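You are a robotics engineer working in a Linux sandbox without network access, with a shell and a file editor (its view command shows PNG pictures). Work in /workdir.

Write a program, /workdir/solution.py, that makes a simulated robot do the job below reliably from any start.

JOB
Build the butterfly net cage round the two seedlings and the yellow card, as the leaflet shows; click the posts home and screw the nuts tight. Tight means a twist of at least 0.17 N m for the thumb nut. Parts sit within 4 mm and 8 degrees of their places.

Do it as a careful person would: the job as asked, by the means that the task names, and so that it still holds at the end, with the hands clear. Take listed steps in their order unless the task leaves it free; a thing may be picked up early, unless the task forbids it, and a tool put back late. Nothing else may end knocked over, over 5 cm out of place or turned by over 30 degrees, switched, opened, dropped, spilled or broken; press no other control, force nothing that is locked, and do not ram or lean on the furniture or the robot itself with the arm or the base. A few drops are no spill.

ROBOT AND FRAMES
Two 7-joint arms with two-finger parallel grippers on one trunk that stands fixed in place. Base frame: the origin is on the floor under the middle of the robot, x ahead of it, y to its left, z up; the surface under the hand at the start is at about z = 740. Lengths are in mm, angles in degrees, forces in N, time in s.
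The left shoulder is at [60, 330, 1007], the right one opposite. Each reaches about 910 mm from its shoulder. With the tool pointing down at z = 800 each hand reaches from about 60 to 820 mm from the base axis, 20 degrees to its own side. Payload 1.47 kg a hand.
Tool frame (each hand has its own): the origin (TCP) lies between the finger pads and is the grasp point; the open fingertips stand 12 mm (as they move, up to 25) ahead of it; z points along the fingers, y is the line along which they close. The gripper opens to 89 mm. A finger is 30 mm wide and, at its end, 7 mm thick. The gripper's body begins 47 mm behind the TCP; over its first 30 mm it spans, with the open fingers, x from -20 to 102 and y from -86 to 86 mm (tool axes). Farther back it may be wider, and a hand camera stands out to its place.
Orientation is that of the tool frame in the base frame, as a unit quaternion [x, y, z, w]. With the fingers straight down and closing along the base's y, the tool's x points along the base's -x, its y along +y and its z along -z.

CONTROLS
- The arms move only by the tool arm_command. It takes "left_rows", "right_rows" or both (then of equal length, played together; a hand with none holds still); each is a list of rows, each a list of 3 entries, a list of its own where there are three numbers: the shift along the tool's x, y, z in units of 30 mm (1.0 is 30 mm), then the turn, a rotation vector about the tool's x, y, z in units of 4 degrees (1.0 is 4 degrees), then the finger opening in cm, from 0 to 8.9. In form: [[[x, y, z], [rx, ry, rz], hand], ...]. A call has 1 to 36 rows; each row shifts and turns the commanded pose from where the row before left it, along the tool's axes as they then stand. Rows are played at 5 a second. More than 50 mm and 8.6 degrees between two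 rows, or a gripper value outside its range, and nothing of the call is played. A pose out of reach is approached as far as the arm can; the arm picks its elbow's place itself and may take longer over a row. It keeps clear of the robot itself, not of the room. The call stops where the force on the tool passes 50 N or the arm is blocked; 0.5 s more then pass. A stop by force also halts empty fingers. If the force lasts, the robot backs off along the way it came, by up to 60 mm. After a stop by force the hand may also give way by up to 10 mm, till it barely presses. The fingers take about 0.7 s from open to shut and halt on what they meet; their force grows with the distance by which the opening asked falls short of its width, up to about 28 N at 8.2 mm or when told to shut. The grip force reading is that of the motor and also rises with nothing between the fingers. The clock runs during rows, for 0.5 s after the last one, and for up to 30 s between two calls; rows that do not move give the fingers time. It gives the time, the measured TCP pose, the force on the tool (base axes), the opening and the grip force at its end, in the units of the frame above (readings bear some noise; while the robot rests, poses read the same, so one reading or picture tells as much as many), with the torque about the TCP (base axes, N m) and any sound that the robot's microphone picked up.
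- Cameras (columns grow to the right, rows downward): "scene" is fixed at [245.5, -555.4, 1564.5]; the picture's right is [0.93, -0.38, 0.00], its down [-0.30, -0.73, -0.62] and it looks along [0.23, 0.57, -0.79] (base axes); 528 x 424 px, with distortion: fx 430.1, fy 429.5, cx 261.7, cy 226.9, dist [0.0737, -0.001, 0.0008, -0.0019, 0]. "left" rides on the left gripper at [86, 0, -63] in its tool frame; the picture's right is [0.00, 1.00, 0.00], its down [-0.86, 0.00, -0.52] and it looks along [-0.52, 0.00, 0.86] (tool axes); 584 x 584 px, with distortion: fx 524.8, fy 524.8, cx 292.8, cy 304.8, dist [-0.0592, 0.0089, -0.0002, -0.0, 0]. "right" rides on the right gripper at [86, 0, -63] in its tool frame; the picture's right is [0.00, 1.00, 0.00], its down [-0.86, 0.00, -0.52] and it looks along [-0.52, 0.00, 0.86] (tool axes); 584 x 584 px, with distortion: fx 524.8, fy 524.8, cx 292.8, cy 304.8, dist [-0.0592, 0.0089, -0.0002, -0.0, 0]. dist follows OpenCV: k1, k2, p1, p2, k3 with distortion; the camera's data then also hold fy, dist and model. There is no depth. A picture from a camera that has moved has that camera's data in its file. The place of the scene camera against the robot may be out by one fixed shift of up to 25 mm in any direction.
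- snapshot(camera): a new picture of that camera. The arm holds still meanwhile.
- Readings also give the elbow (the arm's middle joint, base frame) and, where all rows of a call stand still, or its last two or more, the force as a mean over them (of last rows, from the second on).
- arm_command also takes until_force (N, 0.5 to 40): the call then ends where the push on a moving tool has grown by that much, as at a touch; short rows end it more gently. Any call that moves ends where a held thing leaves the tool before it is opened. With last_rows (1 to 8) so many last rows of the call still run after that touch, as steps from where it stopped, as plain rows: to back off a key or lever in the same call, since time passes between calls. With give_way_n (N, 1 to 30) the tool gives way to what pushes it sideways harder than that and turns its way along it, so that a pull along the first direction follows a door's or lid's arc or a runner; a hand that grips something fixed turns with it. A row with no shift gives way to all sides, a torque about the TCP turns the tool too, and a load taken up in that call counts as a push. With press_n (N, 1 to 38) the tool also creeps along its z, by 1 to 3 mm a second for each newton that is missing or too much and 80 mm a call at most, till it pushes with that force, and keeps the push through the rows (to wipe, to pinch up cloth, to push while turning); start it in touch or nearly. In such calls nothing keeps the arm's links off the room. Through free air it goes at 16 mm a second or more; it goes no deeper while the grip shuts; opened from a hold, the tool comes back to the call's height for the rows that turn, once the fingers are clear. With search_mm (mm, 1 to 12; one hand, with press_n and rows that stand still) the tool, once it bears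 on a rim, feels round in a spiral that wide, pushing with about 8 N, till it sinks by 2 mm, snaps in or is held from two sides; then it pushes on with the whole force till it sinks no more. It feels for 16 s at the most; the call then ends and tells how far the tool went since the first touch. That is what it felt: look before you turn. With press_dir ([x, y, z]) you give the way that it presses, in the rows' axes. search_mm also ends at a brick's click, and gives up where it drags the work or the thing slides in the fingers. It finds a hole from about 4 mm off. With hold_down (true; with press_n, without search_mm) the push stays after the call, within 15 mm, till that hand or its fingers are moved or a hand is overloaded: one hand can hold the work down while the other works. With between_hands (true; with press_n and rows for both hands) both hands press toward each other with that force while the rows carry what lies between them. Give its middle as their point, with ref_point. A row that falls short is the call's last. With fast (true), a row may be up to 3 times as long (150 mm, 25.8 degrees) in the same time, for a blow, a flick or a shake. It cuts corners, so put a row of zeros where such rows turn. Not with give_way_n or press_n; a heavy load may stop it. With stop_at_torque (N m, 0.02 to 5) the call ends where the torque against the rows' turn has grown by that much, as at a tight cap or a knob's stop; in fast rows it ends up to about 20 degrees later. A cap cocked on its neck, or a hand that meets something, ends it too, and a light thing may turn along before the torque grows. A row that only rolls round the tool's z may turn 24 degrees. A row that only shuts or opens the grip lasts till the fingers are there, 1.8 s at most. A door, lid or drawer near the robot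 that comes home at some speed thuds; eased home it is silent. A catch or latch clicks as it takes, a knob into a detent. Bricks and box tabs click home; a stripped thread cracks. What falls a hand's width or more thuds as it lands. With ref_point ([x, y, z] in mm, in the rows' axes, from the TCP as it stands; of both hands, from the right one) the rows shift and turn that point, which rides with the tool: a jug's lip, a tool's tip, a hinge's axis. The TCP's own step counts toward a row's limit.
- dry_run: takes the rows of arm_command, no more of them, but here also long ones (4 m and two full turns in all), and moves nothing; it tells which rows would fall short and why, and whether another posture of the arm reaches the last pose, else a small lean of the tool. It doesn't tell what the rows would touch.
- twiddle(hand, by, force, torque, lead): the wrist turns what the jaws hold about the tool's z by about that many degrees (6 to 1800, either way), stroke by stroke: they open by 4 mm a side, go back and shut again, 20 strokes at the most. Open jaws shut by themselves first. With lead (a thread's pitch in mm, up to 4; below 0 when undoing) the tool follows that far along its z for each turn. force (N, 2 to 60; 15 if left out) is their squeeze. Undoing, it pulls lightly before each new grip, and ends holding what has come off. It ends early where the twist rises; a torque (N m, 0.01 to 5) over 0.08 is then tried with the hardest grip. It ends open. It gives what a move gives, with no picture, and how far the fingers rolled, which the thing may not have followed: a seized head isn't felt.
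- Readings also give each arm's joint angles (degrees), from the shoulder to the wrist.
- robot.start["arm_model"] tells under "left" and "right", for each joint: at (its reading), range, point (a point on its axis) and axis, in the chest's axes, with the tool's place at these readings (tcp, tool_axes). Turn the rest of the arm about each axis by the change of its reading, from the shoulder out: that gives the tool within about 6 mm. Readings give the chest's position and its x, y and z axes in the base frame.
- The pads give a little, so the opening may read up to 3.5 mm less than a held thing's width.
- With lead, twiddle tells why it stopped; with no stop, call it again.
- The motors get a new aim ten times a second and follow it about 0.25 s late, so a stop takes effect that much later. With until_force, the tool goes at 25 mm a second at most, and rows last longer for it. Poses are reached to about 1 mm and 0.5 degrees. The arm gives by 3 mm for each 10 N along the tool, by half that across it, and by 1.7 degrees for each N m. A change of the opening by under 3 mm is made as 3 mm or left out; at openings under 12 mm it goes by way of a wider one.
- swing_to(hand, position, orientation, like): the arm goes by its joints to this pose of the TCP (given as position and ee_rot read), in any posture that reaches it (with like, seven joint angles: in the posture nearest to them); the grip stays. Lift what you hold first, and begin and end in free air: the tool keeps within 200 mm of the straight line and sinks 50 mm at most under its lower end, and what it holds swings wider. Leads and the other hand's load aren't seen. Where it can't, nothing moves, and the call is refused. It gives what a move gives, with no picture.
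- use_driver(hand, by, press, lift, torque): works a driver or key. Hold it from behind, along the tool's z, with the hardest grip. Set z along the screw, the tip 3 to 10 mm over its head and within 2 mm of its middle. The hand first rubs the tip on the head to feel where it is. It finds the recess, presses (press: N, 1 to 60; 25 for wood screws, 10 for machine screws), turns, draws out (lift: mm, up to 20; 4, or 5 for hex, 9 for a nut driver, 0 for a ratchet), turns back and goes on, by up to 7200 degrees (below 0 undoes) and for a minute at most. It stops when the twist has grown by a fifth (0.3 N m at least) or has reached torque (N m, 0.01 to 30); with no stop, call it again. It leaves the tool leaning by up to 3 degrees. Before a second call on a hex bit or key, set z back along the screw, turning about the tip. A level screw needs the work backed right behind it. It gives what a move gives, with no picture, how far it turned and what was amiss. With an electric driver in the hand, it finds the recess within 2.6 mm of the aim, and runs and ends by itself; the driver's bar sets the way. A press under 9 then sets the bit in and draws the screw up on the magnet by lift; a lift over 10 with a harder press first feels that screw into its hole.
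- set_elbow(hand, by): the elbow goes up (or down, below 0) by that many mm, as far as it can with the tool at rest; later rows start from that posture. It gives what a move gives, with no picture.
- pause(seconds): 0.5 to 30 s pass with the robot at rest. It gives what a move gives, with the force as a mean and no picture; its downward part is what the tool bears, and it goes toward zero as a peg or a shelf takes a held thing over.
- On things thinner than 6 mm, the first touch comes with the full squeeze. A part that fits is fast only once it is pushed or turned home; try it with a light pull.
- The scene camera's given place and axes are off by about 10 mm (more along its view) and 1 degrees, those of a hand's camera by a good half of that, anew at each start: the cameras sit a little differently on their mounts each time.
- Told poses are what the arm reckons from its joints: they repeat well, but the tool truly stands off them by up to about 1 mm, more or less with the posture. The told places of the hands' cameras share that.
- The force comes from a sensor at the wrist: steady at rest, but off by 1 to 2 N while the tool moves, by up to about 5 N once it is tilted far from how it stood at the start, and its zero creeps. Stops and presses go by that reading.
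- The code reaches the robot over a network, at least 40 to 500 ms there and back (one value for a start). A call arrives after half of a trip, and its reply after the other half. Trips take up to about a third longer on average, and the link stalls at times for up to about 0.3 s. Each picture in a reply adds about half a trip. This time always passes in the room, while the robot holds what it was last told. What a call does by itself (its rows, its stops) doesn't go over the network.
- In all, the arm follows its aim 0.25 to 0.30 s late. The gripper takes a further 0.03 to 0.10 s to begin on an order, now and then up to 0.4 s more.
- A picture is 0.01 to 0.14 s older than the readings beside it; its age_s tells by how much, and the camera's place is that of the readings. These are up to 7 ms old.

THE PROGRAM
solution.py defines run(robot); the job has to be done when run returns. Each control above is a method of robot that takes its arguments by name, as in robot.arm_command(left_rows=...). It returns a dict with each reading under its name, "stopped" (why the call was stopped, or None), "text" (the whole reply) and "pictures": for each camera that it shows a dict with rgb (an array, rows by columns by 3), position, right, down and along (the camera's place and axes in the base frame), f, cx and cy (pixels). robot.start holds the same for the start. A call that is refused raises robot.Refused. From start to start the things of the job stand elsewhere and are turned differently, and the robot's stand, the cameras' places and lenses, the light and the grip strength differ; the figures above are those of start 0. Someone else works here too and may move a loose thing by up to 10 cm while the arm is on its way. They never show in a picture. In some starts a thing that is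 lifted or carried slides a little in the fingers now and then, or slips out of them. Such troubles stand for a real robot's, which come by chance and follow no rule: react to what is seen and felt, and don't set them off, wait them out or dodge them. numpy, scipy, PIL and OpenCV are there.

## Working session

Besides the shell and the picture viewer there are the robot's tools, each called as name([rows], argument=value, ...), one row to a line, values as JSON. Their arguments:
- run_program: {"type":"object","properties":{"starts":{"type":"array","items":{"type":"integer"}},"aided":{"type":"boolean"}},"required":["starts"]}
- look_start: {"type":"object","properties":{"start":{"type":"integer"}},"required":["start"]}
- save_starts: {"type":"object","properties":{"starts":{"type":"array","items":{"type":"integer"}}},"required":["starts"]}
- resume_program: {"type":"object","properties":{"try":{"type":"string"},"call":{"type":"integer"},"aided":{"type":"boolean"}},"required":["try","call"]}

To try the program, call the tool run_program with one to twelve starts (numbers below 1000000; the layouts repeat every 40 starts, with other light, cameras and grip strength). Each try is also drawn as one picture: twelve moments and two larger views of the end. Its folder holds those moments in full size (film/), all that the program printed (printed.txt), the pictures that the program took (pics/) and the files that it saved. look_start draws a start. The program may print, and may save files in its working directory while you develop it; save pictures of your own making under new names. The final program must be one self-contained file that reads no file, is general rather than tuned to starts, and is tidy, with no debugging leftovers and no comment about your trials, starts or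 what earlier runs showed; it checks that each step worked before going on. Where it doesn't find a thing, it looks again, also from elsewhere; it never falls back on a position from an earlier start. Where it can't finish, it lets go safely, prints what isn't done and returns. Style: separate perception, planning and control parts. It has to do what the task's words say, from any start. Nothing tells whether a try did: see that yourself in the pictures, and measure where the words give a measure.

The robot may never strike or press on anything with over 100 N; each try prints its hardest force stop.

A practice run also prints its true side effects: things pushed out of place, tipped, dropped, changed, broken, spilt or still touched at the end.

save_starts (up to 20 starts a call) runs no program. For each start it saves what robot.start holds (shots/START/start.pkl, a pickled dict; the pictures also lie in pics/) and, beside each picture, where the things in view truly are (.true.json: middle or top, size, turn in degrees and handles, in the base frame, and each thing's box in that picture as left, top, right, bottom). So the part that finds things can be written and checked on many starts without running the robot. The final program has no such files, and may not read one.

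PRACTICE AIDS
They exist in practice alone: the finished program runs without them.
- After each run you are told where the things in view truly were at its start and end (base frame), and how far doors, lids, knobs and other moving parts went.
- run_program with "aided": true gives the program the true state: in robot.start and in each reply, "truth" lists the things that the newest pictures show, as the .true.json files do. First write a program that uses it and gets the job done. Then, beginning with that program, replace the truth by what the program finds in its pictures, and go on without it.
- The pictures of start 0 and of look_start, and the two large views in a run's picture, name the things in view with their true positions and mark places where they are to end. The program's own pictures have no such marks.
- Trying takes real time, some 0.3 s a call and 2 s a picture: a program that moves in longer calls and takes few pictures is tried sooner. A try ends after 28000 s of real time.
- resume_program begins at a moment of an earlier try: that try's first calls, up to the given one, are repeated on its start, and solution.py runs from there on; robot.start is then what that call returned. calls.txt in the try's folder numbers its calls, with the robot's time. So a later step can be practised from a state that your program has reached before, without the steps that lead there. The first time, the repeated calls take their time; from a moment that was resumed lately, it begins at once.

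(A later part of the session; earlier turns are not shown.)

```bash
cd /workdir; cat src/g_job.py
```

```text
# ======================================================================================
# The job
# ======================================================================================

TABLE_HEIGHT = 740.0
RESTS = {"left": shift(330, 480, 1150) @ attitude(200), "right": shift(330, -430, 1150) @ attitude(160)}
SWEEP = [(540, 30), (540, 250), (540, -200), (400, 30), (680, 30)]        # where to look for the base
SURVEY = {"right": [(-45, -150), (40, -330), (-120, -330)],               # where to look round it
          "left": [(-45, 130), (40, 330), (-100, 250), (-100, 450)]}
FINDING_ORDER = (ROOF, LONG_PANEL, SHORT_PANEL, CARD, POST, SEEDLING, NUT)
NEEDED = {kind: len(seats) for kind, seats in LEAFLET}
ATTEMPTS = 6
ATTEMPTS = 4  # dev


class Moved(Mishap):
    """A part is not where the plan took it to be."""


class Bench:
    """Both arms and the scene: getting about and looking."""

    def __init__(self, robot):
        self.link = Link(robot)
        self.arms = {side: Arm(self.link, side) for side in ("right", "left")}
        self.scene = None

    def heights(self):
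        if self.scene is None or self.scene.board is None:
            return Heights(blank_map(TABLE_HEIGHT + 60))
        return Heights.of(self.scene)

    def way_over(self, arm, goal, heights):
        outline = np.vstack([hand_shape(round(arm.opening)).skin, arm.load])
        return route(arm.side, arm.pose, goal, outline, heights, arm.slack)

    def travel(self, arm, goal):
        """Take a hand to above a pose, clear of everything."""
        lifted, *way = self.way_over(arm, goal, self.heights())
        if distance(arm.pose, lifted) > 1:
            arm.follow([lifted], rest=0)
        arm.follow(way, rest=0)

    def rest(self, arm):
        if distance(arm.pose, RESTS[arm.side]) > 20:
            self.travel(arm, RESTS[arm.side])
        if abs(arm.reading("joint angles")[2]) > 30:
            arm.swing_to(RESTS[arm.side])
            note("swung", arm.side, arm.reading("joint angles"))  # dev

    def unwind(self, arm, goal):
        """Bring a hand high up before a goal, by way of its resting place, with its shoulder unwound."""
        note("UNWIND", arm.side, arm.reading("joint angles").round(), len(arm.load))  # dev
        self.rest(arm)
        outward = (place_of(goal) - SHOULDERS[arm.side])[:2]
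        place = SHOULDERS[arm.side][:2] + unit(outward) * min(np.linalg.norm(outward), 500)
        arm.swing_to(shift(*place, 1100) @ attitude(easy_yaw(arm.side, place_of(goal))))
        note("unwound", arm.reading("joint angles").round())  # dev

    def make_room(self, arm):
        for other in self.arms.values():
            if other is not arm:
                self.rest(other)

    def go_over(self, arm, goal):
        """Travel with the other hand out of the way, unwinding the shoulder where it would get stuck."""
        self.make_room(arm)
        if WINDS_UP not in arm.dry_run(self.way_over(arm, goal, self.heights()) + [goal]):
            try:
                self.travel(arm, goal)
            except Mishap:
                if not arm.is_wound_up():
                    raise
            if not arm.is_wound_up():
                return
        self.unwind(arm, goal)
        self.travel(arm, goal)

    def go_to(self, arm, goal):
        self.go_over(arm, goal)
        arm.follow([goal])

    def look_at(self, arm, target, away, like=None):
        """A view of a point, or None if that hand cannot get one."""
        heights = self.heights()
        for tool in itertools.islice(viewpoints(arm.side, arm.eye, target, away, heights, like), 6):
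            self.make_room(arm)
            if arm.reaches(self.way_over(arm, tool, heights) + [tool]):
                self.go_to(arm, tool)
                return arm.look()
        return None

    def nearest_arms(self, point):
        return sorted(self.arms.values(), key=lambda arm: np.linalg.norm(point - SHOULDERS[arm.side]))

    def any_look_at(self, target, away, first=None, like=None):
        for arm in [first] * bool(first) + self.nearest_arms(target):
            view = self.look_at(arm, target, away, like)
            if view:
                return view
        raise Mishap("no hand can look there")

    def learn_eye(self, arm):
        """Find the base with a hand's camera, and by it the camera's true place; returns the views."""
        inward = 1 if arm.side == "right" else -1
        targets = [np.array([x, y - 100 * inward, TABLE_HEIGHT]) for x, y in SWEEP]
        for number, target in enumerate(([place_of(self.scene.base)] if self.scene else []) + targets):
            overview = self.look_at(arm, target, 540)
            base = overview and find_base(overview, TABLE_HEIGHT)
            if base is None:
                continue
            middle, views = place_of(base), []
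            for away, by, lean, opening in ((430, 0, -31, OPEN), (280, 0, -31, 45), (280, 35, -15, 0)):
                arm.set_fingers(opening)
                yaw = easy_yaw(arm.side, middle) + inward * (by + wrapped(20 * number, 100))
                views.append(self.look_at(arm, middle, away, attitude(yaw, lean)))
            arm.set_fingers(OPEN)
            if all(views):
                mount, base, agrees = calibrate([views[1], views[0], views[2]], base)
                note("calibrated", arm.side, LAST["shares"], place_of(base), place_of(inverse(arm.eye.told_mount) @ mount))  # dev
                if agrees:
                    arm.eye.mount, self.scene = mount, Scene(base)
                    return [overview, *views]
        raise Mishap(f"the {arm.side} camera does not find the base")

    def survey(self):
        """Find the base, the board and the parts."""
        for arm in self.arms.values():
            arm.swing_to(RESTS[arm.side])
            note("swung", arm.reading("joint angles"))  # dev
        views = []
        for arm in self.arms.values():
            views += self.learn_eye(arm)
            for x, y in SURVEY[arm.side]:
                views.append(self.look_at(arm, place_of(self.scene.base) + [x, y, -BASE_HEIGHT], 480))
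        views = [view for view in views if view]
        self.scene.board = find_board(views, self.scene.base)
        self.add_parts(views)

    def missing(self, kind):
        return (NEEDED[kind] - sum(part.kind is kind for part in self.scene.loose)
                - sum(entry[0] is kind for entry in self.scene.built))

    def add_parts(self, views):
        for kind in FINDING_ORDER:
            for part in find_parts(kind, views, self.scene, self.missing(kind)) if self.missing(kind) else []:
                self.add_part(part)

    def add_part(self, part):
        note("found", part.kind.name, part.middle, round(tilt_of(part.pose)))  # dev
        holder = part.kind.holder
        self.scene.loose.append(part)
        if holder and sum(shape is holder for shape, _ in self.scene.holders) < NEEDED[part.kind]:
            self.scene.holders.append((holder, part.pose))

    def search(self, kind, near, count=None, within=1000):
        """Look for missing parts on and round the board, beginning near a point; returns those found."""
        count, board, found, looked_at = count or self.missing(kind), self.scene.board, [], []
        low, high = board.min(0), board.max(0)
        targets = [np.array([x, y, low[2]]) for x in (low[0] + 20, high[0] - 90)
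                   for y in np.linspace(low[1] - 40, high[1] + 40, 6)]
        targets.sort(key=lambda target: np.linalg.norm(target - near))
        for target in [np.array([*near[:2], self.scene.ground(near)])] + targets:
            if (len(found) < count and np.linalg.norm((target - near)[:2]) < within
                    and all(np.linalg.norm(target - other) > 100 for other in looked_at)):
                looked_at.append(target)
                target, arm = np.array([*target[:2], self.scene.ground(target)]), self.nearest_arms(target)[0]
                views = [self.look_at(arm, target, 400, attitude(easy_yaw(arm.side, target) + by, -15))
                         for by in (-50, 50)]
                for part in find_parts(kind, [view for view in views if view], self.scene, count - len(found), True):
                    self.add_part(part)
                    found.append(part)
        return found

    def examine(self, part, arm, like):
        """Look at a part from close by and correct its pose."""
        away = 260 if part.kind in (SHORT_PANEL, LONG_PANEL, ROOF) else 180
        top = apply(part.pose, [0, 0, HANDLING[part.kind].height])
        if tilt_of(part.pose) < 1:
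            view = self.any_look_at(top, away, arm, like)
            pose, fit = best_pose(part, [view], self.scene, [part.pose], 4)
            note("examined", part.kind.name, fit, place_of(pose) - place_of(part.pose), turn_of(pose @ inverse(part.pose)))  # dev
            if fit.share > 0.7:
                part.pose = pose
                return
        views = [self.any_look_at(part.middle, away + 30, arm, attitude(easy_yaw(arm.side, top) + by, -5))
                 for by in (-55, 55)]
        spot = shift(*part.middle[:2], self.scene.ground(part.middle)) @ turn(z=heading(part.pose[:3, 0]))
        others = [spot @ turn(z=by) @ pose for look in part.kind.looks for pose in look.poses
                  for by in (range(-12, 13, 3) if look.period else [0])]
        pose, fit = best_pose(part, views, self.scene, [part.pose, *others])
        note("examined twice", part.kind.name, fit, place_of(pose) - place_of(part.pose), tilt_of(pose))  # dev
        if fit.share < 0.6:
            self.scene.loose.remove(part)
            self.search(part.kind, part.middle)
            raise Moved(f"a {part.kind.name} is not where it was")
        part.pose = pose

    def locate_cage(self, view, others=()):
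        """Correct the cage's pose from a view; returns whether the view showed it well enough."""
        results = [fit_cage(view, self.scene, self.scene.base, others)]
        if results[0][1].share < 0.75 or results[0][1].weakest < 0.5:
            results.append(search_cage(view, self.scene, 12, others))
        base, fit = max(results, key=lambda result: result[1].score)
        note("cage", fit, place_of(base) - place_of(self.scene.base), turn_of(base @ inverse(self.scene.base))[2])  # dev
        least = 0.58 if distance(base, self.scene.base) < 4 else 0.72
        if fit.share < least or fit.weakest < least - 0.25 or fit.matched < 25:
            return False
        self.scene.base = base
        return True

    def find_cage(self, arm):
        """Look at the cage from high up, where it shows even if it was moved."""
        view = self.any_look_at(self.scene.cage_top().mean(0) + 30 * UP, 400, arm)
        if not self.locate_cage(view):
            base, fit = search_cage(view, self.scene, 110)
            note("cage far", fit, place_of(base) - place_of(self.scene.base))  # dev
            if fit.share > 0.5:
                self.scene.base = base

    def look_at_cage(self, arm, seat, away=260, like=None):
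        """A view of a seat, with the cage's pose corrected by it."""
        for _ in range(2):
            view = self.any_look_at(place_of(self.scene.base @ seat), away, arm, like)
            if self.locate_cage(view):
                return view
            self.find_cage(arm)
            away, like = away + 80, None
        raise Mishap("the cage is not to be seen")


class Builder:
    """Taking parts to their seats."""

    def __init__(self, bench):
        self.bench, self.scene = bench, bench.scene
        self.move = self.held = None        # the move under way, and its part's pose in the tool's frame
        self.failed = []

    @property
    def arm(self):
        return self.bench.arms[self.move.side]

    def can_do(self, move, heights):
        """Whether the robot says that the arm can fetch a part and bring it to its target."""
        arm, goal = self.bench.arms[move.side], self.scene.base @ move.target @ move.grasp
        self.bench.make_room(arm)
        outline = np.vstack([hand_shape(30).skin, apply(inverse(move.grasp), move.part.kind.shape.skin)])
        there = self.bench.way_over(arm, move.pick, heights)
        onward = route(move.side, move.pick, goal, outline, heights, HANDLING[move.part.kind].depth)
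        return arm.reaches([*there, move.pick], [*onward, shift(z=move.drop) @ goal])

    def choose(self, found):
        """The first of some moves that the arm can do; those like one that failed come last."""
        def is_like(move, others):
            return any(move.side == other.side and move.part is other.part
                       and np.linalg.norm(turn_of(inverse(move.grasp) @ other.grasp)) < 10 for other in others)

        heights, turned_down, put_off = self.bench.heights(), [], []
        for move in found:
            if is_like(move, self.failed):
                put_off.append(move)
            elif len(turned_down) < 25 and not is_like(move, turned_down):
                if self.can_do(move, heights):
                    return move
                turned_down.append(move)
        return next((move for move in put_off[:10] if self.can_do(move, heights)), None)

    def holds(self):
        how = HANDLING[self.move.part.kind]
        return max(0.4 * how.width, how.width - 6, how.squeeze + 1) < self.arm.opening < how.width + 4

    def check_hold(self):
        if not self.holds():
            raise Mishap(f"the {self.move.part.kind.name} is not in the fingers")

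    def hold(self, held):
        """Note the held part's pose in the tool's frame, or None for an empty hand."""
        self.held, arm, kind = held, self.arm, self.move.part.kind
        arm.load, arm.slack = (np.zeros((0, 3)), 0) if held is None else (apply(held, kind.shape.skin), HANDLING[kind].depth)

    def reach_down(self, arm, goal, careful):
        """Take open fingers to a pose from above, the last mm of the way by feel."""
        self.bench.go_over(arm, goal)
        above = shift(z=min(arm.pose[2, 3] - goal[2, 3], careful)) @ goal
        arm.follow([above])
        arm.settle(above, 0.8)
        if arm.feel_to(goal, 5, 5.0) and distance(arm.pose, goal) > 2:
            raise Mishap("the hand met something on its way to a part")

    def confirm(self, move):
        """Look at a move's part from close by; returns the move as it is then to be made."""
        part, before = move.part, move.part.pose
        note("take", part.kind.name, move.side, round(move.cost, 1), place_of(move.pick), yaw_and_swing(move.pick))  # dev
        self.bench.examine(part, self.bench.arms[move.side], move.pick)
        if angle_between(before[:3, 2], part.pose[:3, 2]) < 12:
            found = moves(self.scene, [part], move.target, max(HANDLING[part.kind].drop, move.drop + 1))
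            move = self.choose([other for other in found if other.side == move.side and other.cost < move.cost + 1.5])
            if move:
                return move
        raise Moved(f"a {part.kind.name} has to be taken in another way")

    def take(self, move):
        self.move = move = self.confirm(move)
        arm, part, how = self.arm, move.part, HANDLING[move.part.kind]
        arm.set_fingers(how.wide)
        self.reach_down(arm, move.pick, how.depth + 25)
        arm.settle(move.pick, 0.6)
        arm.set_fingers(how.squeeze)
        note("gripped", arm.opening, arm.reading("force"), place_of(arm.pose) - place_of(move.pick), arm.reading("joint angles").round())  # dev
        self.check_hold()
        self.hold(inverse(move.grasp))
        self.scene.loose.remove(part)

    def goal(self):
        """The tool's pose at which the held part is at its target."""
        return self.scene.base @ self.move.target @ inverse(self.held)

    def height_left(self):
        return self.arm.pose[2, 3] - self.goal()[2, 3]

    def hover(self, entry):
        """Bring the held part over its target and see how it sits in the fingers; returns the view."""
        arm, kind = self.arm, self.move.part.kind
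        aside = -unit(self.goal()[:2, 0]) * HANDLING[kind].aside
        self.bench.go_over(arm, shift(*aside, entry + 15) @ self.goal())
        arm.play([], rest=2)
        self.check_hold()
        view = arm.look()
        held, fit = fit_held(kind, view, self.held, arm.slack)
        note("held", fit, place_of(self.move.grasp @ held), turn_of(self.move.grasp @ held), arm.opening)  # dev
        keep(view, "hover", self.scene, kind, self.held, self.move.target)  # dev
        if fit.share > 0.5:
            self.hold(held)
        return view

    def aim(self, entry):
        """Hover over a seat, and make sure of where the cage stands."""
        kind, view = self.move.part.kind, self.hover(entry)
        if kind is not ROOF and not self.bench.locate_cage(view, [(kind.shape, view.tool @ self.held)]):
            self.bench.find_cage(self.arm)
            view = self.hover(entry)
            self.bench.locate_cage(view, [(kind.shape, view.tool @ self.held)])

    def lower(self, entry, force):
        """Bring the held part down from just over its entry, until it bears."""
        arm, start = self.arm, shift(z=entry + 3) @ self.goal()
        above = [shift(z=z) @ start for z in np.arange(self.height_left() - entry - 3, 0, -4)]
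        arm.follow([next((pose for pose in above if in_reach(arm.side, pose)), start)])
        if not arm.feel_to(start, force, 5.0) or distance(arm.pose, start) < 3:
            arm.settle(start)
        arm.feel_to(shift(z=self.move.drop or -3) @ self.goal(), force, 2.0 if entry < 20 else 4.0)
        note("lowered", self.height_left(), arm.reading("force"), place_of(arm.pose) - place_of(self.goal()))  # dev

    def insert(self, entry, approach):
        """Set the held part into its target, feeling for the way in if it lands on a rim."""
        arm, kind, drop = self.arm, self.move.part.kind, self.move.drop
        how = HANDLING[kind]
        for _ in range(3):
            approach(entry)
            self.lower(entry, how.push)
            if self.height_left() > drop + how.inside:
                arm.press(8, rows=2, search_mm=4)
                note("searched", self.height_left(), place_of(arm.pose) - place_of(self.goal()))  # dev
                if self.height_left() > drop + how.inside / 2 and kind is not NUT:
                    arm.feel_to(shift(z=(drop or -3) - self.height_left()) @ arm.pose, how.push, 3.0)
                    note("lowered", self.height_left())  # dev
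            if 3 < self.height_left() < how.inside and not drop:
                arm.press(6, give_way_n=1.5)
                note("pressed", self.height_left(), arm.reading("force"))  # dev
            self.check_hold()
            if self.height_left() < drop + how.inside:
                return
        raise Mishap(f"the {kind.name} does not go in")

    def let_go(self):
        self.arm.set_fingers(HANDLING[self.move.part.kind].wide)
        self.hold(None)

    def click_home(self, snaps):
        """Push a post that is held in its socket until it clicks. Its stud bears on the palm."""
        arm, link = self.arm, self.bench.link
        if link.snaps == snaps:
            arm.feel_to(shift(z=-36) @ arm.pose, 34 - max(arm.reading("force")[2], 0), 1.5)
            note("pushed", self.height_left(), arm.reading("force"), link.snaps - snaps)  # dev
        if link.snaps == snaps:
            arm.press(38, 15, give_way_n=1.5)
            note("pressed", self.height_left(), arm.reading("force"), link.snaps - snaps)  # dev
        if link.snaps == snaps:
            arm.feel_to(shift(z=-4) @ arm.pose, 8, 0.5)
            note("pushed", self.height_left(), arm.reading("force"), link.snaps - snaps)  # dev
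        if abs(arm.reading("force")[2]) > 8:
            arm.unload()
        if link.snaps == snaps and not arm.is_anchored():
            raise Mishap("a post does not click home")

    def set_down(self):
        """Stand the held part on the board, or in its holder."""
        kind = self.move.part.kind
        self.insert(kind.holder.box.top[0, 2] + 1 if kind.holder else 6, self.hover)
        self.let_go()
        self.scene.loose.append(Part(kind, self.scene.base @ self.move.target))

    def relocate(self, parts, is_good):
        """Stand one of some parts on a free spot."""
        for part in parts:
            move = self.choose(interim_moves(self.scene, part, is_good))
            if move:
                self.take(move)
                self.set_down()
                return
        raise Mishap(f"no {parts[0].kind.name} can be got at")

    def put_back(self):
        """Put the held part back where it was, or look for it if it fell."""
        part = self.move.part
        if self.holds():
            self.move = replace(self.move, target=inverse(self.scene.base) @ part.pose @ self.move.rock, drop=0.0)
            try:
                return self.set_down()
            except Mishap as mishap:
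                print(f"Putting it back failed: {mishap}.")
                note("PUT BACK FAILED", mishap)  # dev
        where = place_of(self.arm.pose @ self.held)
        if self.holds():
            self.arm.feel_to(shift(z=self.scene.ground(where) - where[2]) @ self.arm.pose, 4, 5.0)
        self.let_go()
        self.bench.search(part.kind, where)

    def recover(self):
        """After a mishap, get both hands empty and clear of the work."""
        try:
            if self.held is not None:
                self.put_back()
            for arm in self.bench.arms.values():
                if arm.opening > arm.order + 1.5:
                    arm.set_fingers(min(arm.opening + 15, OPEN))
                self.bench.rest(arm)
        except Mishap as mishap:
            print(f"Getting clear failed: {mishap}.")
            note("RECOVER FAILED", mishap)  # dev

    def attempt(self, step, *arguments):
        """Try a step until it is done; it returns False when it only came nearer to that."""
        self.failed, effort = [], 0.0
        while effort < ATTEMPTS:
            try:
                if step(*arguments):
                    return
                effort += 0.4
            except Moved as mishap:
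                print(f"Planning again: {mishap}.")
                note("MOVED", mishap)  # dev
                effort += 0.4
            except Mishap as mishap:
                print(f"Trying again: {mishap}.")
                note("MISHAP", mishap)  # dev
                effort += 1
                self.failed += [self.move] * bool(self.move)
                self.recover()
        raise Mishap("a step does not succeed")

    def loose(self, kind):
        if not any(part.kind is kind for part in self.scene.loose):
            self.bench.search(kind, place_of(self.scene.base))
        parts = [part for part in self.scene.loose if part.kind is kind]
        if not parts:
            raise Mishap(f"a {kind.name} is not to be found")
        return parts

    def fill_seat(self, kind, seat):
        """Put a part into a seat; returns False if one had to be stood elsewhere first."""
        def plan(parts):
            return moves(self.scene, parts, seat, HANDLING[kind].drop)

        parts = self.loose(kind)
        move = self.choose(plan([part for part in parts if is_upright(part)]))
        if not move:
            if kind not in (SEEDLING, NUT):
                raise Mishap(f"no {kind.name} can be got at")
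            self.relocate(parts, lambda part: plan([part]))
            return False
        if kind is ROOF:
            self.bench.look_at_cage(self.bench.arms[move.side], seat, 330, self.scene.base @ move.target @ move.grasp)
        self.take(move)
        snaps = self.bench.link.snaps
        self.insert(HANDLING[kind].entry, self.aim)
        if kind is POST:
            self.click_home(snaps)
        self.let_go()
        self.scene.built.append((kind, seat))
        return True

    def check_seat(self, kind, seat):
        """Look whether a part sits in its seat. If it is seen elsewhere, the seat counts as empty."""
        top = seat @ shift(z=HANDLING[kind].height)
        for like in (self.arm.pose @ turn(y=-15), None):
            view = self.bench.look_at_cage(self.arm, top, 330 if kind is ROOF else 240, like)
            off, fit = fit_seated(kind, seat, view, self.scene)
            note("seated", kind.name, fit, place_of(off), turn_of(off))  # dev
            keep(view, "seated", self.scene, kind, None, seat)  # dev
            if fit.share > (0.3 if kind is SEEDLING else 0.55) and np.linalg.norm(place_of(off)[:2]) < 3.5:
                return
        if self.bench.search(kind, place_of(self.scene.base @ seat), 1, 330):
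            self.vacate(seat)
            raise Mishap(f"the {kind.name} has not stayed in its seat")

    def vacate(self, seat):
        self.scene.built = [entry for entry in self.scene.built if entry[1] is not seat]

    def tighten(self, seat):
        """Screw a nut down until it is tight."""
        for side, grasp, angle in stroke_plans(self.scene, seat)[:300:10]:
            arm, start = self.bench.arms[side], self.scene.base @ seat @ grasp
            arc = [turned_about(place_of(self.scene.base @ seat), (0, 0, -by), start) for by in range(0, angle + 1, 18)]
            self.bench.make_room(arm)
            if arm.reaches(self.bench.way_over(arm, start, self.bench.heights()), arc):
                break
        else:
            raise Mishap("no hand can turn a nut")
        self.bench.look_at_cage(arm, seat @ shift(z=NUT_HEIGHT), 200, start)
        axis, start = place_of(self.scene.base @ seat), self.scene.base @ seat @ grasp
        note("tighten", side, angle, yaw_and_swing(start))  # dev
        arm.set_fingers(HANDLING[NUT].wide)
        self.reach_down(arm, start, 25)
        screwing = Screwing(arm, axis, start, angle)
        tight = screwing.run()
        note("tight", tight, screwing.twist())  # dev
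        if not tight:
            raise Mishap("a nut does not get tight")

    def complete_seat(self, kind, seat):
        if not any(entry[1] is seat for entry in self.scene.built) and not self.fill_seat(kind, seat):
            return False
        self.check_seat(kind, seat)
        if kind is NUT:
            self.tighten(seat)
        return True

    def lay_out_nuts(self):
        """Stand a nut elsewhere if the finished cage would be in the way of taking it."""
        self.bench.search(NUT, place_of(self.scene.base))
        later = finished(self.scene)
        awkward = [part for part in later.loose if not is_upright(part) or not can_be_picked(later, part)]
        if awkward:
            self.relocate(awkward, lambda part: can_be_picked(later, part))
        return not awkward

    def build(self):
        for kind, seats in LEAFLET:
            if kind is POST:
                self.attempt(self.lay_out_nuts)
            for seat in sorted(seats, key=lambda seat: -(self.scene.base @ seat)[0, 3]):
                self.attempt(self.complete_seat, kind, seat)
                yield kind


def run(robot):
    bench, left_to_do = Bench(robot), dict(NEEDED)
    start_dev(bench)  # dev
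    try:
        bench.survey()
        for kind in Builder(bench).build():
            left_to_do[kind] -= 1
    except Mishap as mishap:
        print(f"Giving up: {mishap}.")
    for arm in bench.arms.values():
        try:
            bench.rest(arm)
        except Mishap as mishap:
            print(f"Not at rest: {mishap}.")
    undone = [f"{count} x {kind.name}" for kind, count in left_to_do.items() if count]
    print(f"Not done: {', '.join(undone)}." if undone else "The cage is built.")
```

```bash
cd /workdir; cat src/e_plan.py
```

```text
# ======================================================================================
# Planning
# ======================================================================================

SHOULDERS = {"left": np.array([60.0, 330.0, 1007.3]), "right": np.array([60.0, -330.0, 1007.3])}
FULL_STRETCH = 643.0            # from shoulder to wrist, with a little to spare
WRIST_TURN = 112.0              # either way from the middle of its range
CLEARANCES = {9: 0.0, 5: 0.5, 2: 2.0}       # room beside the hand, and the cost of having no more
NEAR, FAR = 8, 24               # room kept on the way, close to its ends and elsewhere


def stretch(side, tool):
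    """How far the arm has to stretch for a pose of its tool."""
    span = place_of(tool) - 247 * tool[:3, 2] - SHOULDERS[side]
    along = span @ tool[:3, 2]
    return np.hypot(along, np.sqrt(max(span @ span - along ** 2, 0)) - 76)


def easy_yaw(side, point):
    """The tool's yaw at which the wrist is in the middle of its range."""
    return heading(point - SHOULDERS[side]) + 180


def winding(side, tool):
    return wrapped(yaw_and_swing(tool)[0] - easy_yaw(side, place_of(tool)))


def in_reach(side, tool):
    return stretch(side, tool) <= FULL_STRETCH and abs(winding(side, tool)) <= WRIST_TURN


class Heights:
    """How high things stand at each place. What is above them can go straight up and down."""

    def __init__(self, chart):
        self.charts = {margin: cv2.dilate(chart, disc(margin)) for margin in (*CLEARANCES, NEAR, FAR)}

    @classmethod
    def of(cls, scene, without=None):
        chart = blank_map(scene.board_height - BOARD_HEIGHT)
        solids = [apply(pose, solid.corners) for shape, pose in scene.things(without) for solid in shape.solids]
        for corners in sorted([scene.board, *solids], key=lambda points: points[:, 2].max()):
            paint(chart, corners, corners[:, 2].max())
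        unseen = int(cells(scene.board.max(0) + 35)[0])
        chart[:, unseen:] = scene.board_height + 250
        return cls(chart)

    def lack(self, points, margin):
        """How far points have to rise to be above everything within a margin of them."""
        columns, rows = np.clip(np.rint(cells(points)).astype(int), 0, np.array(MAP_SIZE) - 1).T
        return float(np.max(self.charts[margin][rows, columns] - points[:, 2]))


def blend(side, start, goal, count):
    """Poses along a straight line, with the wrist turning the way that its range allows."""
    ends = [[*place_of(pose), easy_yaw(side, place_of(pose)) + winding(side, pose), *yaw_and_swing(pose)[1]]
            for pose in (start, goal)]
    return [shift(*row[:3]) @ turn(*row[4:]) @ attitude(row[3]) for row in np.linspace(*ends, count + 1)]


def route(side, start, goal, outline, heights, slack=0.0):
    """A way over everything for points on the tool: straight up, then across to above the goal.

    Across, it runs higher by the slack, and nearer to the shoulder where that is out of reach.
    """
    swivel = abs(winding(side, goal) - winding(side, start)) + np.linalg.norm(turn_of(inverse(start) @ goal))
    poses = blend(side, start, goal, int(max(distance(start, goal) / 25, swivel / 8)) + 1)
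    for _ in range(3):
        needs = []
        for pose in poses:
            points = apply(pose, outline)
            away = min(np.abs(points - apply(end, outline))[:, :2].max() for end in (start, goal))
            lack = heights.lack(points, NEAR) + 10 if away < 40 else heights.lack(points, FAR) + 22
            needs.append(pose[2, 3] + lack + slack)
        needs[0], needs[-1] = max(needs[0], start[2, 3]), max(needs[-1], goal[2, 3])
        levels = np.minimum(np.maximum.accumulate(needs), np.maximum.accumulate(needs[::-1])[::-1])
        for pose, z in zip(poses, levels):
            pose[2, 3] = z
            inward = unit(SHOULDERS[side][:2] - pose[:2, 3])
            pose[:2, 3] += inward * max(0, stretch(side, pose) - FULL_STRETCH) * 1.1
    return [shift(z=max(0.0, heights.lack(apply(start, outline), NEAR) + 10)) @ start, *poses]


def viewpoints(side, eye, target, away, heights, like=None):
    """Tool poses whose camera looks at a target from so far away; the nearest to like come first."""
    yaw = easy_yaw(side, target)
    like = attitude(yaw, -31) if like is None else like - shift(*place_of(like)) + np.eye(4)
    attitudes = [like] + [attitude(yaw + by, lean) for by in range(-90, 91, 15) for lean in (0, -15, -31, -45, -60)]
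    for pose in sorted(attitudes, key=lambda pose: np.linalg.norm(turn_of(inverse(like) @ pose))):
        tool = shift(*(target - apply(pose @ eye.mount, [0, 0, away]))) @ pose
        sight = apply(tool @ eye.mount, np.linspace([0, 0, 0], [0, 0, away - 75], 40))
        if (in_reach(side, tool) and heights.lack(apply(tool, hand_shape(60).skin), NEAR) < -10
                and heights.lack(sight, 2) < 0):
            yield tool


@dataclass(frozen=True)
class Handling:
    width: float                # of the part between the pads
    squeeze: float              # the opening that is asked to hold it
    wide: float                 # the opening on the way in and out
    height: float               # of the gripped point on the part
    pads: tuple                 # which point of the pads comes there: x, and how far behind the tips
    leans: tuple                # of the tool, about the line along which it closes
    step: float                 # between the directions from which the part can be gripped
    entry: float                # how far over its seat it starts to go in
    push: float                 # the force that sets it down
    inside: float               # how far over its seat it is surely in
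    offsets: tuple = (0,)       # of the gripped point along the part, towards the camera
    drop: float = 0.0           # how far over its seat it may be let go
    aside: float = 0.0          # how far beside its seat it is held to be looked at
    floor: float = -np.inf      # the lowest height on the part that the fingers may come to

    @property
    def depth(self):
        """How deep the part goes between the fingers, and so how far it could slide down in them."""
        return self.pads[0][1]


SMALL_LEANS = (0, -8, -15, -22, -30, 8, 15, 22, 30)
ALL_LEANS = (*SMALL_LEANS, -38, -45, -52, -60, 38, 45, 52, 60)
PANEL_PADS = ((0, 36), (0, 28), (0, 20))
HANDLING = {
    CARD: Handling(3, 0, 18, CARD_HEIGHT, ((0, 42), (0, 30)), SMALL_LEANS, 180, SINK, 4, 8, aside=14),
    SEEDLING: Handling(50, 46, 70, POT_HEIGHT - 2, ((0, 18), (0, 11)), ALL_LEANS, 15, SINK, 4, 6),
    POST: Handling(22, 0, 42, PEG + POST_BODY, ((0, 52),), (0, -8, -15, -22, 8, 15), 90, PEG, 6, 6, aside=14),
    SHORT_PANEL: Handling(4, 0, 18, PANEL_HEIGHT, PANEL_PADS, ALL_LEANS, 180, POST_BODY, 6, 10, (0, -15, 15), 25),
    LONG_PANEL: Handling(4, 0, 18, PANEL_HEIGHT, PANEL_PADS, ALL_LEANS, 180, POST_BODY, 6, 10,
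                         (18, 40, -20, -40, -58), 25),
    ROOF: Handling(25, 0, 45, KNOB_TOP, ((0, 18), (0, 15), (0, 13)), (0, -8, -15, -22, 8, 15), 15, STUD, 5, 6,
                   floor=ROOF_PLATE + 2.5),
    NUT: Handling(25, 0, 40, 9.5, ((0, 6.5), (7, 5), (-7, 5), (0, 4)), ALL_LEANS, 18, STUD - ROOF_PLATE, 5, 6,
                  aside=14),
}


def is_upright(part):
    return tilt_of(part.pose) < 8


def is_upside_down(part):
    return part.kind is NUT and tilt_of(part.pose) > 125


def grasp_styles(kind, from_below=False):
    """Ways to hold a part: a cost and the tool's pose in the part's frame, camera towards +x."""
    how = HANDLING[kind]
    for lean, (x, depth), (number, offset) in itertools.product(how.leans, how.pads, enumerate(how.offsets)):
        pad = shift(x, 0, tip_depth(how.width) - depth)
        style = shift(offset, 0, how.height) @ attitude(180, lean) @ inverse(pad)
        if from_below:
            style = shift(z=NUT_HEIGHT) @ turn(y=180) @ style
        if apply(style, hand_shape(how.width).skin)[:, 2].min() >= how.floor:
            yield abs(lean) * (0.04 if lean > 0 else 0.03) + 0.12 * (how.depth - depth) + 0.3 * number, style


def station(side, tool, heights, opening, load, drop=0.0):
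    """The cost of working at a pose and how far above it the hand has to stay, or None."""
    if not in_reach(side, tool) or tool[2, 2] > -0.45:
        return None
    hand = apply(tool, hand_shape(opening).skin)
    lacks = {margin: max(0.0, heights.lack(hand, margin) + 1.5) for margin in CLEARANCES}
    options = [(CLEARANCES[margin] + 0.06 * lack, lack) for margin, lack in lacks.items() if lack <= drop]
    if not options:
        return None
    rise = max(heights.lack(hand, NEAR), heights.lack(apply(tool, load), NEAR)) + 10
    reach = stretch(side, shift(z=rise) @ tool)
    if reach > FULL_STRETCH:
        return None
    cost, lack = min(options)
    return cost + 0.04 * max(0, reach - 615) + 0.6 * (winding(side, tool) / WRIST_TURN) ** 2, lack


@dataclass
class Move:
    """A way to take a part to a target."""
    cost: float
    side: str
    part: Part
    rock: np.ndarray            # a round part's turn, or the small tilt that the grip gives a part in its holder
    grasp: np.ndarray           # the tool's pose in the part's frame
    target: np.ndarray          # the part's pose on the base
    drop: float

    @property
    def pick(self):
        return self.part.pose @ self.rock @ self.grasp


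def picks(side, part, style, heights):
    """The cost, rock and grasp of each direction from which a part can be taken in a style."""
    how = HANDLING[part.kind]
    rocks = (0, 3, -3) if part.kind is LONG_PANEL else (0,)
    load = apply(inverse(style), part.kind.shape.skin)
    lies_level = abs(wrapped(tilt_of(part.pose), 180)) < 8
    for yaw, by in itertools.product(np.arange(0, 360, how.step if lies_level else 180), rocks):
        rock, grasp = (turn(x=by), turn(z=yaw) @ style) if part.kind.period else (turn(z=yaw), style)
        result = station(side, part.pose @ rock @ grasp, heights, how.wide, load)
        if result:
            yield result[0] + 0.4 * abs(by), rock, grasp


def moves(scene, parts, target, drop):
    """All ways to take one of some parts to a target on the base, the best first."""
    found = []
    for part in parts:
        kind, how = part.kind, HANDLING[part.kind]
        heights, stations = Heights.of(scene, part), {}
        targets = [turned_about(place_of(target), (0, 0, yaw), target) for yaw in np.arange(0, 360, kind.period or how.step)]
        styles = enumerate(grasp_styles(kind, is_upside_down(part)))
        for side, (number, (cost, style)) in itertools.product(SHOULDERS, styles):
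            for (pick_cost, rock, grasp), turned in itertools.product(picks(side, part, style, heights), targets):
                key = side, number, round(heading((turned @ grasp)[:3, 1])) % 360
                if key not in stations:
                    load = apply(inverse(grasp), kind.shape.skin)
                    stations[key] = station(side, scene.base @ turned @ grasp, heights, how.wide, load, drop)
                if stations[key]:
                    outward = unit(place_of(target)[:2]) @ (turned @ grasp)[:2, 0]
                    total = cost + pick_cost + stations[key][0] - 0.3 * outward
                    found.append(Move(total, side, part, rock, grasp, turned, stations[key][1]))
    return sorted(found, key=lambda move: move.cost)


def finished(scene):
    """The scene as it will be once the roof is on."""
    built = [(kind, seat) for kind, seats in LEAFLET if kind is not NUT for seat in seats]
    return replace(scene, built=built, loose=[part for part in scene.loose if part.kind is NUT])


def can_be_picked(scene, part):
    heights = Heights.of(scene, part)
    return any(cost < 2 for side in SHOULDERS for _, style in grasp_styles(part.kind)
               for cost, _, _ in picks(side, part, style, heights))


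def free_spots(scene, part):
    """Upright poses on the board with room all round, those that both arms reach best first."""
    taken = blank_map()
    for shape, pose in scene.things(part):
        paint(taken, apply(pose, shape.box.corners), 1)
    room = cv2.distanceTransform(np.uint8(taken == 0), cv2.DIST_L2, 3) * CELL
    spots = []
    for x, y, _ in grid(460, 460, 0, 20) + scene.board.mean(0):
        spot = shift(x, y, scene.board_height)
        if inside(scene.board, (x, y)) > 32 and sample(room, cells((x, y))) > 45:
            reach = max(stretch(side, spot @ shift(z=30) @ TOOL_DOWN) for side in SHOULDERS)
            spots.append((max(reach, 560) - 2 * min(sample(room, cells((x, y))), 75), spot))
    return [spot for _, spot in sorted(spots, key=lambda entry: entry[0])]


def interim_moves(scene, part, is_good):
    """Ways to stand a part on a free spot for which is_good holds, a few for each spot.

    A nut that lies upside down is first stood on its edge.
    """
    posture = shift(z=12.5) @ turn(y=90) @ shift(z=-9.5) if is_upside_down(part) else shift()
    tried = []
    for spot in free_spots(scene, part):
        if len(tried) < 12 and all(distance(spot, other) > 45 for other in tried):
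            tried.append(spot)
            found = moves(scene, [part], inverse(scene.base) @ spot @ posture, 11 if part.kind is NUT else 1)
            if found and is_good(Part(part.kind, spot)):
                yield from found[:200:20]


def stroke_plans(scene, seat):
    """Ways to turn a nut: the arm, the grasp at the start of a stroke and its angle; best first."""
    how, found = HANDLING[NUT], []
    heights = Heights.of(replace(scene, built=[entry for entry in scene.built if distance(entry[1], seat) > 15]))
    for side, (cost, style) in itertools.product(SHOULDERS, grasp_styles(NUT)):
        grasps = [turn(z=yaw) @ style for yaw in np.arange(0, -360, -how.step)]
        stations = [station(side, scene.base @ seat @ grasp, heights, how.wide, np.zeros((1, 3))) for grasp in grasps]
        for first, count in itertools.product(range(len(grasps)), (2, 4, 6, 8)):
            run = (stations * 2)[first:first + count + 1]
            if all(run):
                found.append((cost + max(entry[0] for entry in run) + 6 / count, side, grasps[first], count * how.step))
    return [entry[1:] for entry in sorted(found, key=lambda entry: entry[0])]
```

```bash
cd /workdir; cat src/f_control.py src/d_nheld.py src/dev_tail.py
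```

```text
# ======================================================================================
# Control
# ======================================================================================

MOST_ROWS, ROW_SHIFT, ROW_TURN, ROW_ROLL = 36, 45.0, 8.0, 22.0
OPEN = 89.0
POSTURE = [0, 0, 0, 100, 0, 100, 0]         # joint angles with the elbow up, and shoulder and wrist unwound
WINDS_UP = "joint 1 at its end"


class Mishap(Exception):
    """A step did not go as planned."""


class Link:
    """The robot and its newest readings."""

    def __init__(self, robot):
        self.robot, self.readings = robot, dict(robot.start)
        self.snaps = 0                      # how often a part was heard to click home

    def call(self, control, **arguments):
        try:
            reply = getattr(self.robot, control)(**arguments)
        except self.robot.Refused as refusal:
            raise Mishap(f"the robot refused {control}: {refusal}") from refusal
        self.readings.update(reply)
        self.snaps += "snap" in str(reply.get("heard"))
        trace_call(control, arguments, reply)  # dev
        return reply


def line(start, goal, step=ROW_SHIFT):
    """Poses on the straight line to a goal, a row apart."""
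    rotation = turn_of(inverse(start) @ goal)
    count = int(max(distance(start, goal) / step, np.linalg.norm(rotation) / ROW_TURN)) + 1
    return [shift(*((place_of(goal) - place_of(start)) * k / count)) @ start @ turn(*(rotation * k / count))
            for k in range(1, count + 1)]


class Arm:
    def __init__(self, link, side):
        self.link, self.side = link, side
        self.order = OPEN                   # the opening that is asked of the fingers
        self.load = np.zeros((0, 3))        # points on what it holds, in the tool's frame
        self.slack = 0.0                    # how far that could slide down in the fingers
        self.eye = Eye(link.readings["pictures"][side], self.pose)

    def reading(self, name):
        return np.array(self.link.readings[f"{self.side}_{name}"], float)

    @property
    def pose(self):
        pose = shift(*self.reading("position"))
        pose[:3, :3] = Rotation.from_quat(self.reading("ee_rot")).as_matrix()
        return pose

    @property
    def opening(self):
        return float(self.reading("grip_width"))

    def look(self):
        picture = self.link.call("snapshot", camera=self.side)["pictures"][self.side]
        return View(picture, self.eye, place_of(self.pose), self.opening)

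    def rows(self, steps):
        return [[(place_of(step) / 30).tolist(), (turn_of(step) / 4).tolist(), self.order / 10] for step in steps]

    def steps_to(self, poses):
        return [inverse(before) @ after for before, after in zip([self.pose, *poses], poses)]

    def play(self, steps, rest=0, **options):
        """Play steps in the tool's frame and some rows of rest; returns why they were stopped, or None."""
        rows = self.rows([*steps, *[shift()] * rest])
        for first in range(0, len(rows), MOST_ROWS):
            reply = self.link.call("arm_command", **{f"{self.side}_rows": rows[first:first + MOST_ROWS]}, **options)
            if reply["stopped"]:
                return reply["stopped"]
        return None

    def follow(self, poses, rest=1):
        """Go through free air along poses."""
        dense = [pose for before, after in zip([self.pose, *poses], poses) for pose in line(before, after)]
        stopped = self.play(self.steps_to(dense), rest)
        if stopped or distance(self.pose, poses[-1]) > 10:
            note("short", self.side, self.reading("joint angles"), self.reading("elbow"), place_of(poses[-1]), distance(self.pose, poses[-1]))  # dev
            raise Mishap(f"the {self.side} arm did not get there: {stopped or 'out of reach'}")

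    def dry_run(self, *ways):
        """What the robot says of some lists of poses, followed one after the other."""
        count = MOST_ROWS // len(ways) - 2
        picked = [pose for way in ways for pose in [*way[:-2][::len(way) // count + 1], *way[-2:]]]
        return self.link.call("dry_run", **{f"{self.side}_rows": self.rows(self.steps_to(picked))})["text"]

    def reaches(self, *ways):
        """Whether the arm can follow some ways, if need be after its shoulder was unwound."""
        verdict = self.dry_run(*ways)
        return "every row is in reach" in verdict or WINDS_UP in verdict

    def settle(self, goal, within=0.45):
        """Work off what the arm misses of a pose close by."""
        for _ in range(5):
            if distance(self.pose, goal) < within and np.linalg.norm(turn_of(inverse(self.pose) @ goal)) < 0.3:
                return
            self.follow([goal])

    def feel_to(self, goal, force, step=4.0):
        """Go straight to a pose, slowly; returns whether something stopped the tool on its way."""
        return bool(self.play(self.steps_to(line(self.pose, goal, step)), rest=1, until_force=force))

    def is_wound_up(self):
        """Whether the shoulder has gone the long way round. With a load, only near its end does that count."""
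        swivel, lean = self.reading("joint angles")[:2]
        return lean < 0 and abs(swivel) > (150 if len(self.load) else 75)

    def swing_to(self, goal):
        """Go to a pose by the joints, into the unwound posture."""
        self.link.call("swing_to", hand=self.side, position=place_of(goal).tolist(),
                       orientation=Rotation.from_matrix(goal[:3, :3]).as_quat().tolist(), like=POSTURE)

    def twist(self, point):
        """The torque on the tool about the vertical through a point, in N m."""
        lever = (place_of(self.pose) - point) / 1000
        return float((self.reading("moment") + np.cross(lever, self.reading("force")))[2])

    def set_fingers(self, opening):
        self.order = opening
        self.play([], rest=2)

    def press(self, force, rows=10, **options):
        """Push straight down with a force, and give way to what pushes from the side."""
        self.play([], rows, press_n=force, press_dir=(-self.pose[2, :3]).tolist(), **options)

    def unload(self):
        self.press(1, give_way_n=1)

    def is_anchored(self):
        """Whether what the hand holds withstands a light pull."""
        self.play([], rest=3)
        before = self.reading("force")[2]
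        self.play(self.steps_to([shift(z=1.5) @ self.pose]), rest=3)
        return before - self.reading("force")[2] > 1.5


class Screwing:
    """Strokes of a hand that turn a thumb nut about its upright stud.

    The pads creep under load, so the twist is read right after each step. Three readings count.
    """

    PITCH, STEP = 1.0, 6.0
    BEARING, TIGHT, LEAST = 0.06, 0.22, 0.185   # twists in N m: the nut bears; the aim; the least that will do

    def __init__(self, arm, axis, start, angle):
        self.arm, self.axis, self.start, self.angle = arm, axis, start, angle
        self.bears, self.twists = False, []

    def steps(self, by, most):
        """Equal steps that turn the tool clockwise about the stud and follow its thread."""
        count = max(1, int(np.ceil(abs(by) / most)))
        moved = shift(z=-self.PITCH * by / count / 360) @ turned_about(self.axis, (0, 0, -by / count), self.start)
        return [inverse(self.start) @ moved] * count

    def turned(self):
        return wrapped(-turn_of(self.arm.pose @ inverse(self.start))[2] - 90) + 90

    def twist(self):
        return sorted([0, 0, 0, *self.twists])[-3]

    def has_ended(self):
        """Whether the nut is tight, or has borne for so long that the fingers or the cage must be slipping."""
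        return self.twist() >= self.TIGHT or np.sum(np.maximum.accumulate([0, *self.twists]) > 2 * self.BEARING) > 11

    def advance(self, at_rest):
        """Turn on briskly until the nut bears, and from then on by small steps."""
        if self.bears:
            self.arm.play(self.steps(self.STEP, self.STEP / 2))
            self.twists.append(self.arm.twist(self.axis) - at_rest)
            if len(self.twists) > 2 and max(self.twists[-5:]) < self.BEARING / 2:
                self.bears, self.twists = False, []
        else:
            self.bears = bool(self.arm.play(self.steps(self.angle - self.turned(), ROW_TURN), stop_at_torque=self.BEARING))

    def stroke(self):
        """Grip, turn, let go and turn back."""
        arm, push = self.arm, inverse(self.start) @ shift(z=-0.7) @ self.start
        arm.settle(self.start, 1.3)
        at_rest = arm.twist(self.axis)
        arm.order = 0
        arm.play([shift(), push])
        if not 19 < arm.opening < 28:
            raise Mishap("there is no nut between the fingers")
        for _ in range(40):
            self.advance(at_rest)
            if self.has_ended() or self.turned() > self.angle - self.STEP:
                break
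        note("stroke", self.turned(), arm.reading("force"), arm.opening, np.round(np.array(self.twists) * 100))  # dev
        arm.set_fingers(HANDLING[NUT].wide)
        if not self.has_ended():
            arm.play(self.steps(-self.turned(), ROW_ROLL) + [inverse(push)], rest=1, fast=True)

    def run(self):
        """Returns whether the nut is tight."""
        for _ in range(int(6.5 * 360 / self.angle) + 1):
            if not self.has_ended():
                self.stroke()
        return self.twist() >= self.LEAST


def fit_held(kind, view, held, slack):
    """A part's pose in the tool's frame, and the fit. It may have swung, or slid down by up to slack."""
    shape, pads = kind.held_shape or kind.shape, view.tool @ shift(z=tip_depth(view.opening) - 10)
    pads = shift(*place_of(pads)) @ turn(z=heading(pads[:3, 1]) - 90)

    def fitted(pose, slide=3):
        spread = [0.7, 0.3, slide, 0.3, 1.5, 2 if kind is ROOF else 0.3]
        fit = fit_shapes([(shape, pose)], [view], pads, spread, reaches=(10, 6, 4, 2))
        moved = fit.move @ pose @ inverse(view.tool @ held)
        doubt = 0.012 * np.linalg.norm(turn_of(moved)) + 0.006 * distance(moved @ pads, pads)
        return fit.score - doubt, inverse(view.tool) @ fit.move @ pose, fit

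    results = [fitted(view.tool @ held, 1)]
    if results[0][2].score < 0.8:
        results += [fitted(shift(z=-slide) @ view.tool @ held) for slide in np.arange(3, slack + 2, 4)]
        swung = [pads @ turn(y=y, z=z) @ inverse(pads) @ view.tool @ held
                 for y in range(-18, 19, 3) for z in (range(-9, 10, 3) if kind is ROOF else [0])]
        slides = (grid(3, 0, slack / 2 + 2, 1.0) - slack / 2 * UP) @ pads[:3, :3].T
        results += [fitted(pose) for pose in likeliest(shape, [view], swung, slides, 4)]
    return max(results, key=lambda result: result[0] + 0.04 * (result is results[0]))[1:]


def fit_cage(view, scene, base, others=()):
    """Fit the base and its posts, or else the roof, near a guess; returns the base's pose and the fit."""
    cage = replace(scene, base=base).cage()
    firm = ([member for member in cage if member[0] is ROOF.shape]
            or [member for member in cage if member[0] in (BASE.shape, POST.shape)])
    around = [member for member in cage if all(member is not other for other in firm)]
    reach = np.clip(2000 / (view.camera[2, 3] - firm[-1][1][2, 3]), 8, 18)
    fit = fit_shapes(firm, [view], base, [3, 3, 0.7, 0, 0, 1.5], [*around, *scene.around_cage(), *others],
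                     np.geomspace(reach, 2, 5))
    return fit.move @ base, fit


def search_cage(view, scene, within, others=()):
    """The best fit of the cage within some mm of where it was."""
    kind, seat = next((entry for entry in scene.built if entry[0] is ROOF), (BASE, shift()))
    turned = [scene.base @ turn(z=by) @ seat for by in np.arange(-within / 4, within / 4 + 0.1, 1.5)]
    guesses = likeliest(kind.shape, [view], turned, grid(within, within, 0, 1.0 if within < 20 else 2.5), 3)
    results = [fit_cage(view, scene, guess @ inverse(seat), others) for guess in guesses]
    return max(results, key=lambda result: result[1].score)


def fit_seated(kind, seat, view, scene):
    """Fit a part that should sit at a seat; returns how far it is off, as a pose, and the fit."""
    pose = scene.base @ seat
    around = replace(scene, built=[entry for entry in scene.built if entry[1] is not seat]).things()
    spread = [1, 1, 2, 1, 1, 2 * bool(kind.period)]
    plays = {NUT: [shift(z=4)], CARD: [turned_about(9 * UP, (by, 0, 0), shift()) for by in (-6, -3, 3, 6)]}
    fits = [(fit_shapes([(kind.shape, guess)], [view], guess, spread, around), guess)
            for guess in (pose @ play for play in [shift(), *plays.get(kind, [])])]
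    fit, guess = max(fits, key=lambda entry: entry[0].score)
    return inverse(pose) @ fit.move @ guess, fit


import pickle, time, traceback
np.set_printoptions(precision=1, suppress=True, linewidth=200)
DEV = dict(bench=None, kept=[], log=open('log.txt', 'w'), calls=0)
def _f(x):
    if isinstance(x, Fit): return '[%.2f %.2f/%d]' % (x.share, x.weakest, x.matched)
    if isinstance(x, (float, np.floating)): return '%.2f' % x
    if isinstance(x, tuple): return ' '.join(_f(v) for v in x)
    return str(x)
def note(*a):
    DEV['log'].write('#%d t%.0f %s\n' % (DEV['calls'], DEV['bench'].link.readings['t'], ' '.join(_f(x) for x in a))); DEV['log'].flush()
def trace_call(control, arguments, reply):
    DEV['calls'] += 1
    if control == 'dry_run':
        if 'every row' not in reply['text']: note('   dry', reply['text'][:150])
        return
    if reply.get('heard') or (reply.get('stopped') and not arguments.get('until_force')): note('   reply', control, reply.get('heard'), reply.get('stopped'))
def _scene(s):
    names = {k.shape: k.name for k in NEEDED}; hold = {k.holder: k.name for k in NEEDED if k.holder}
    return dict(base=s.base, board=s.board, holders=[(hold[h], p) for h, p in s.holders], loose=[(p.kind.name, p.pose) for p in s.loose], built=[(k.name, p) for k, p in s.built])
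def keep(view, tag, scene, kind, held, target):
    b = DEV['bench']; v = {k: x for k, x in view.__dict__.items() if k not in ('_kept', 'eye')}; v['rgb'] = cv2.imencode('.png', v['rgb'])[1]
    DEV['kept'].append(dict(tag=tag, view=v, eye=dict(view.eye.__dict__), scene=_scene(scene), kind=kind.name, held=held, target=target, truth=b.link.readings.get('truth'), call=DEV['calls'],
                            eyes={s: dict(a.eye.__dict__) for s, a in b.arms.items()}))
def start_dev(bench): DEV['bench'] = bench
_run = run
def run(robot):
    try: _run(robot)
    except Exception:
        note(traceback.format_exc()); print(traceback.format_exc()[-700:])
    pickle.dump(DEV['kept'], open('kept.pkl', 'wb'))
```

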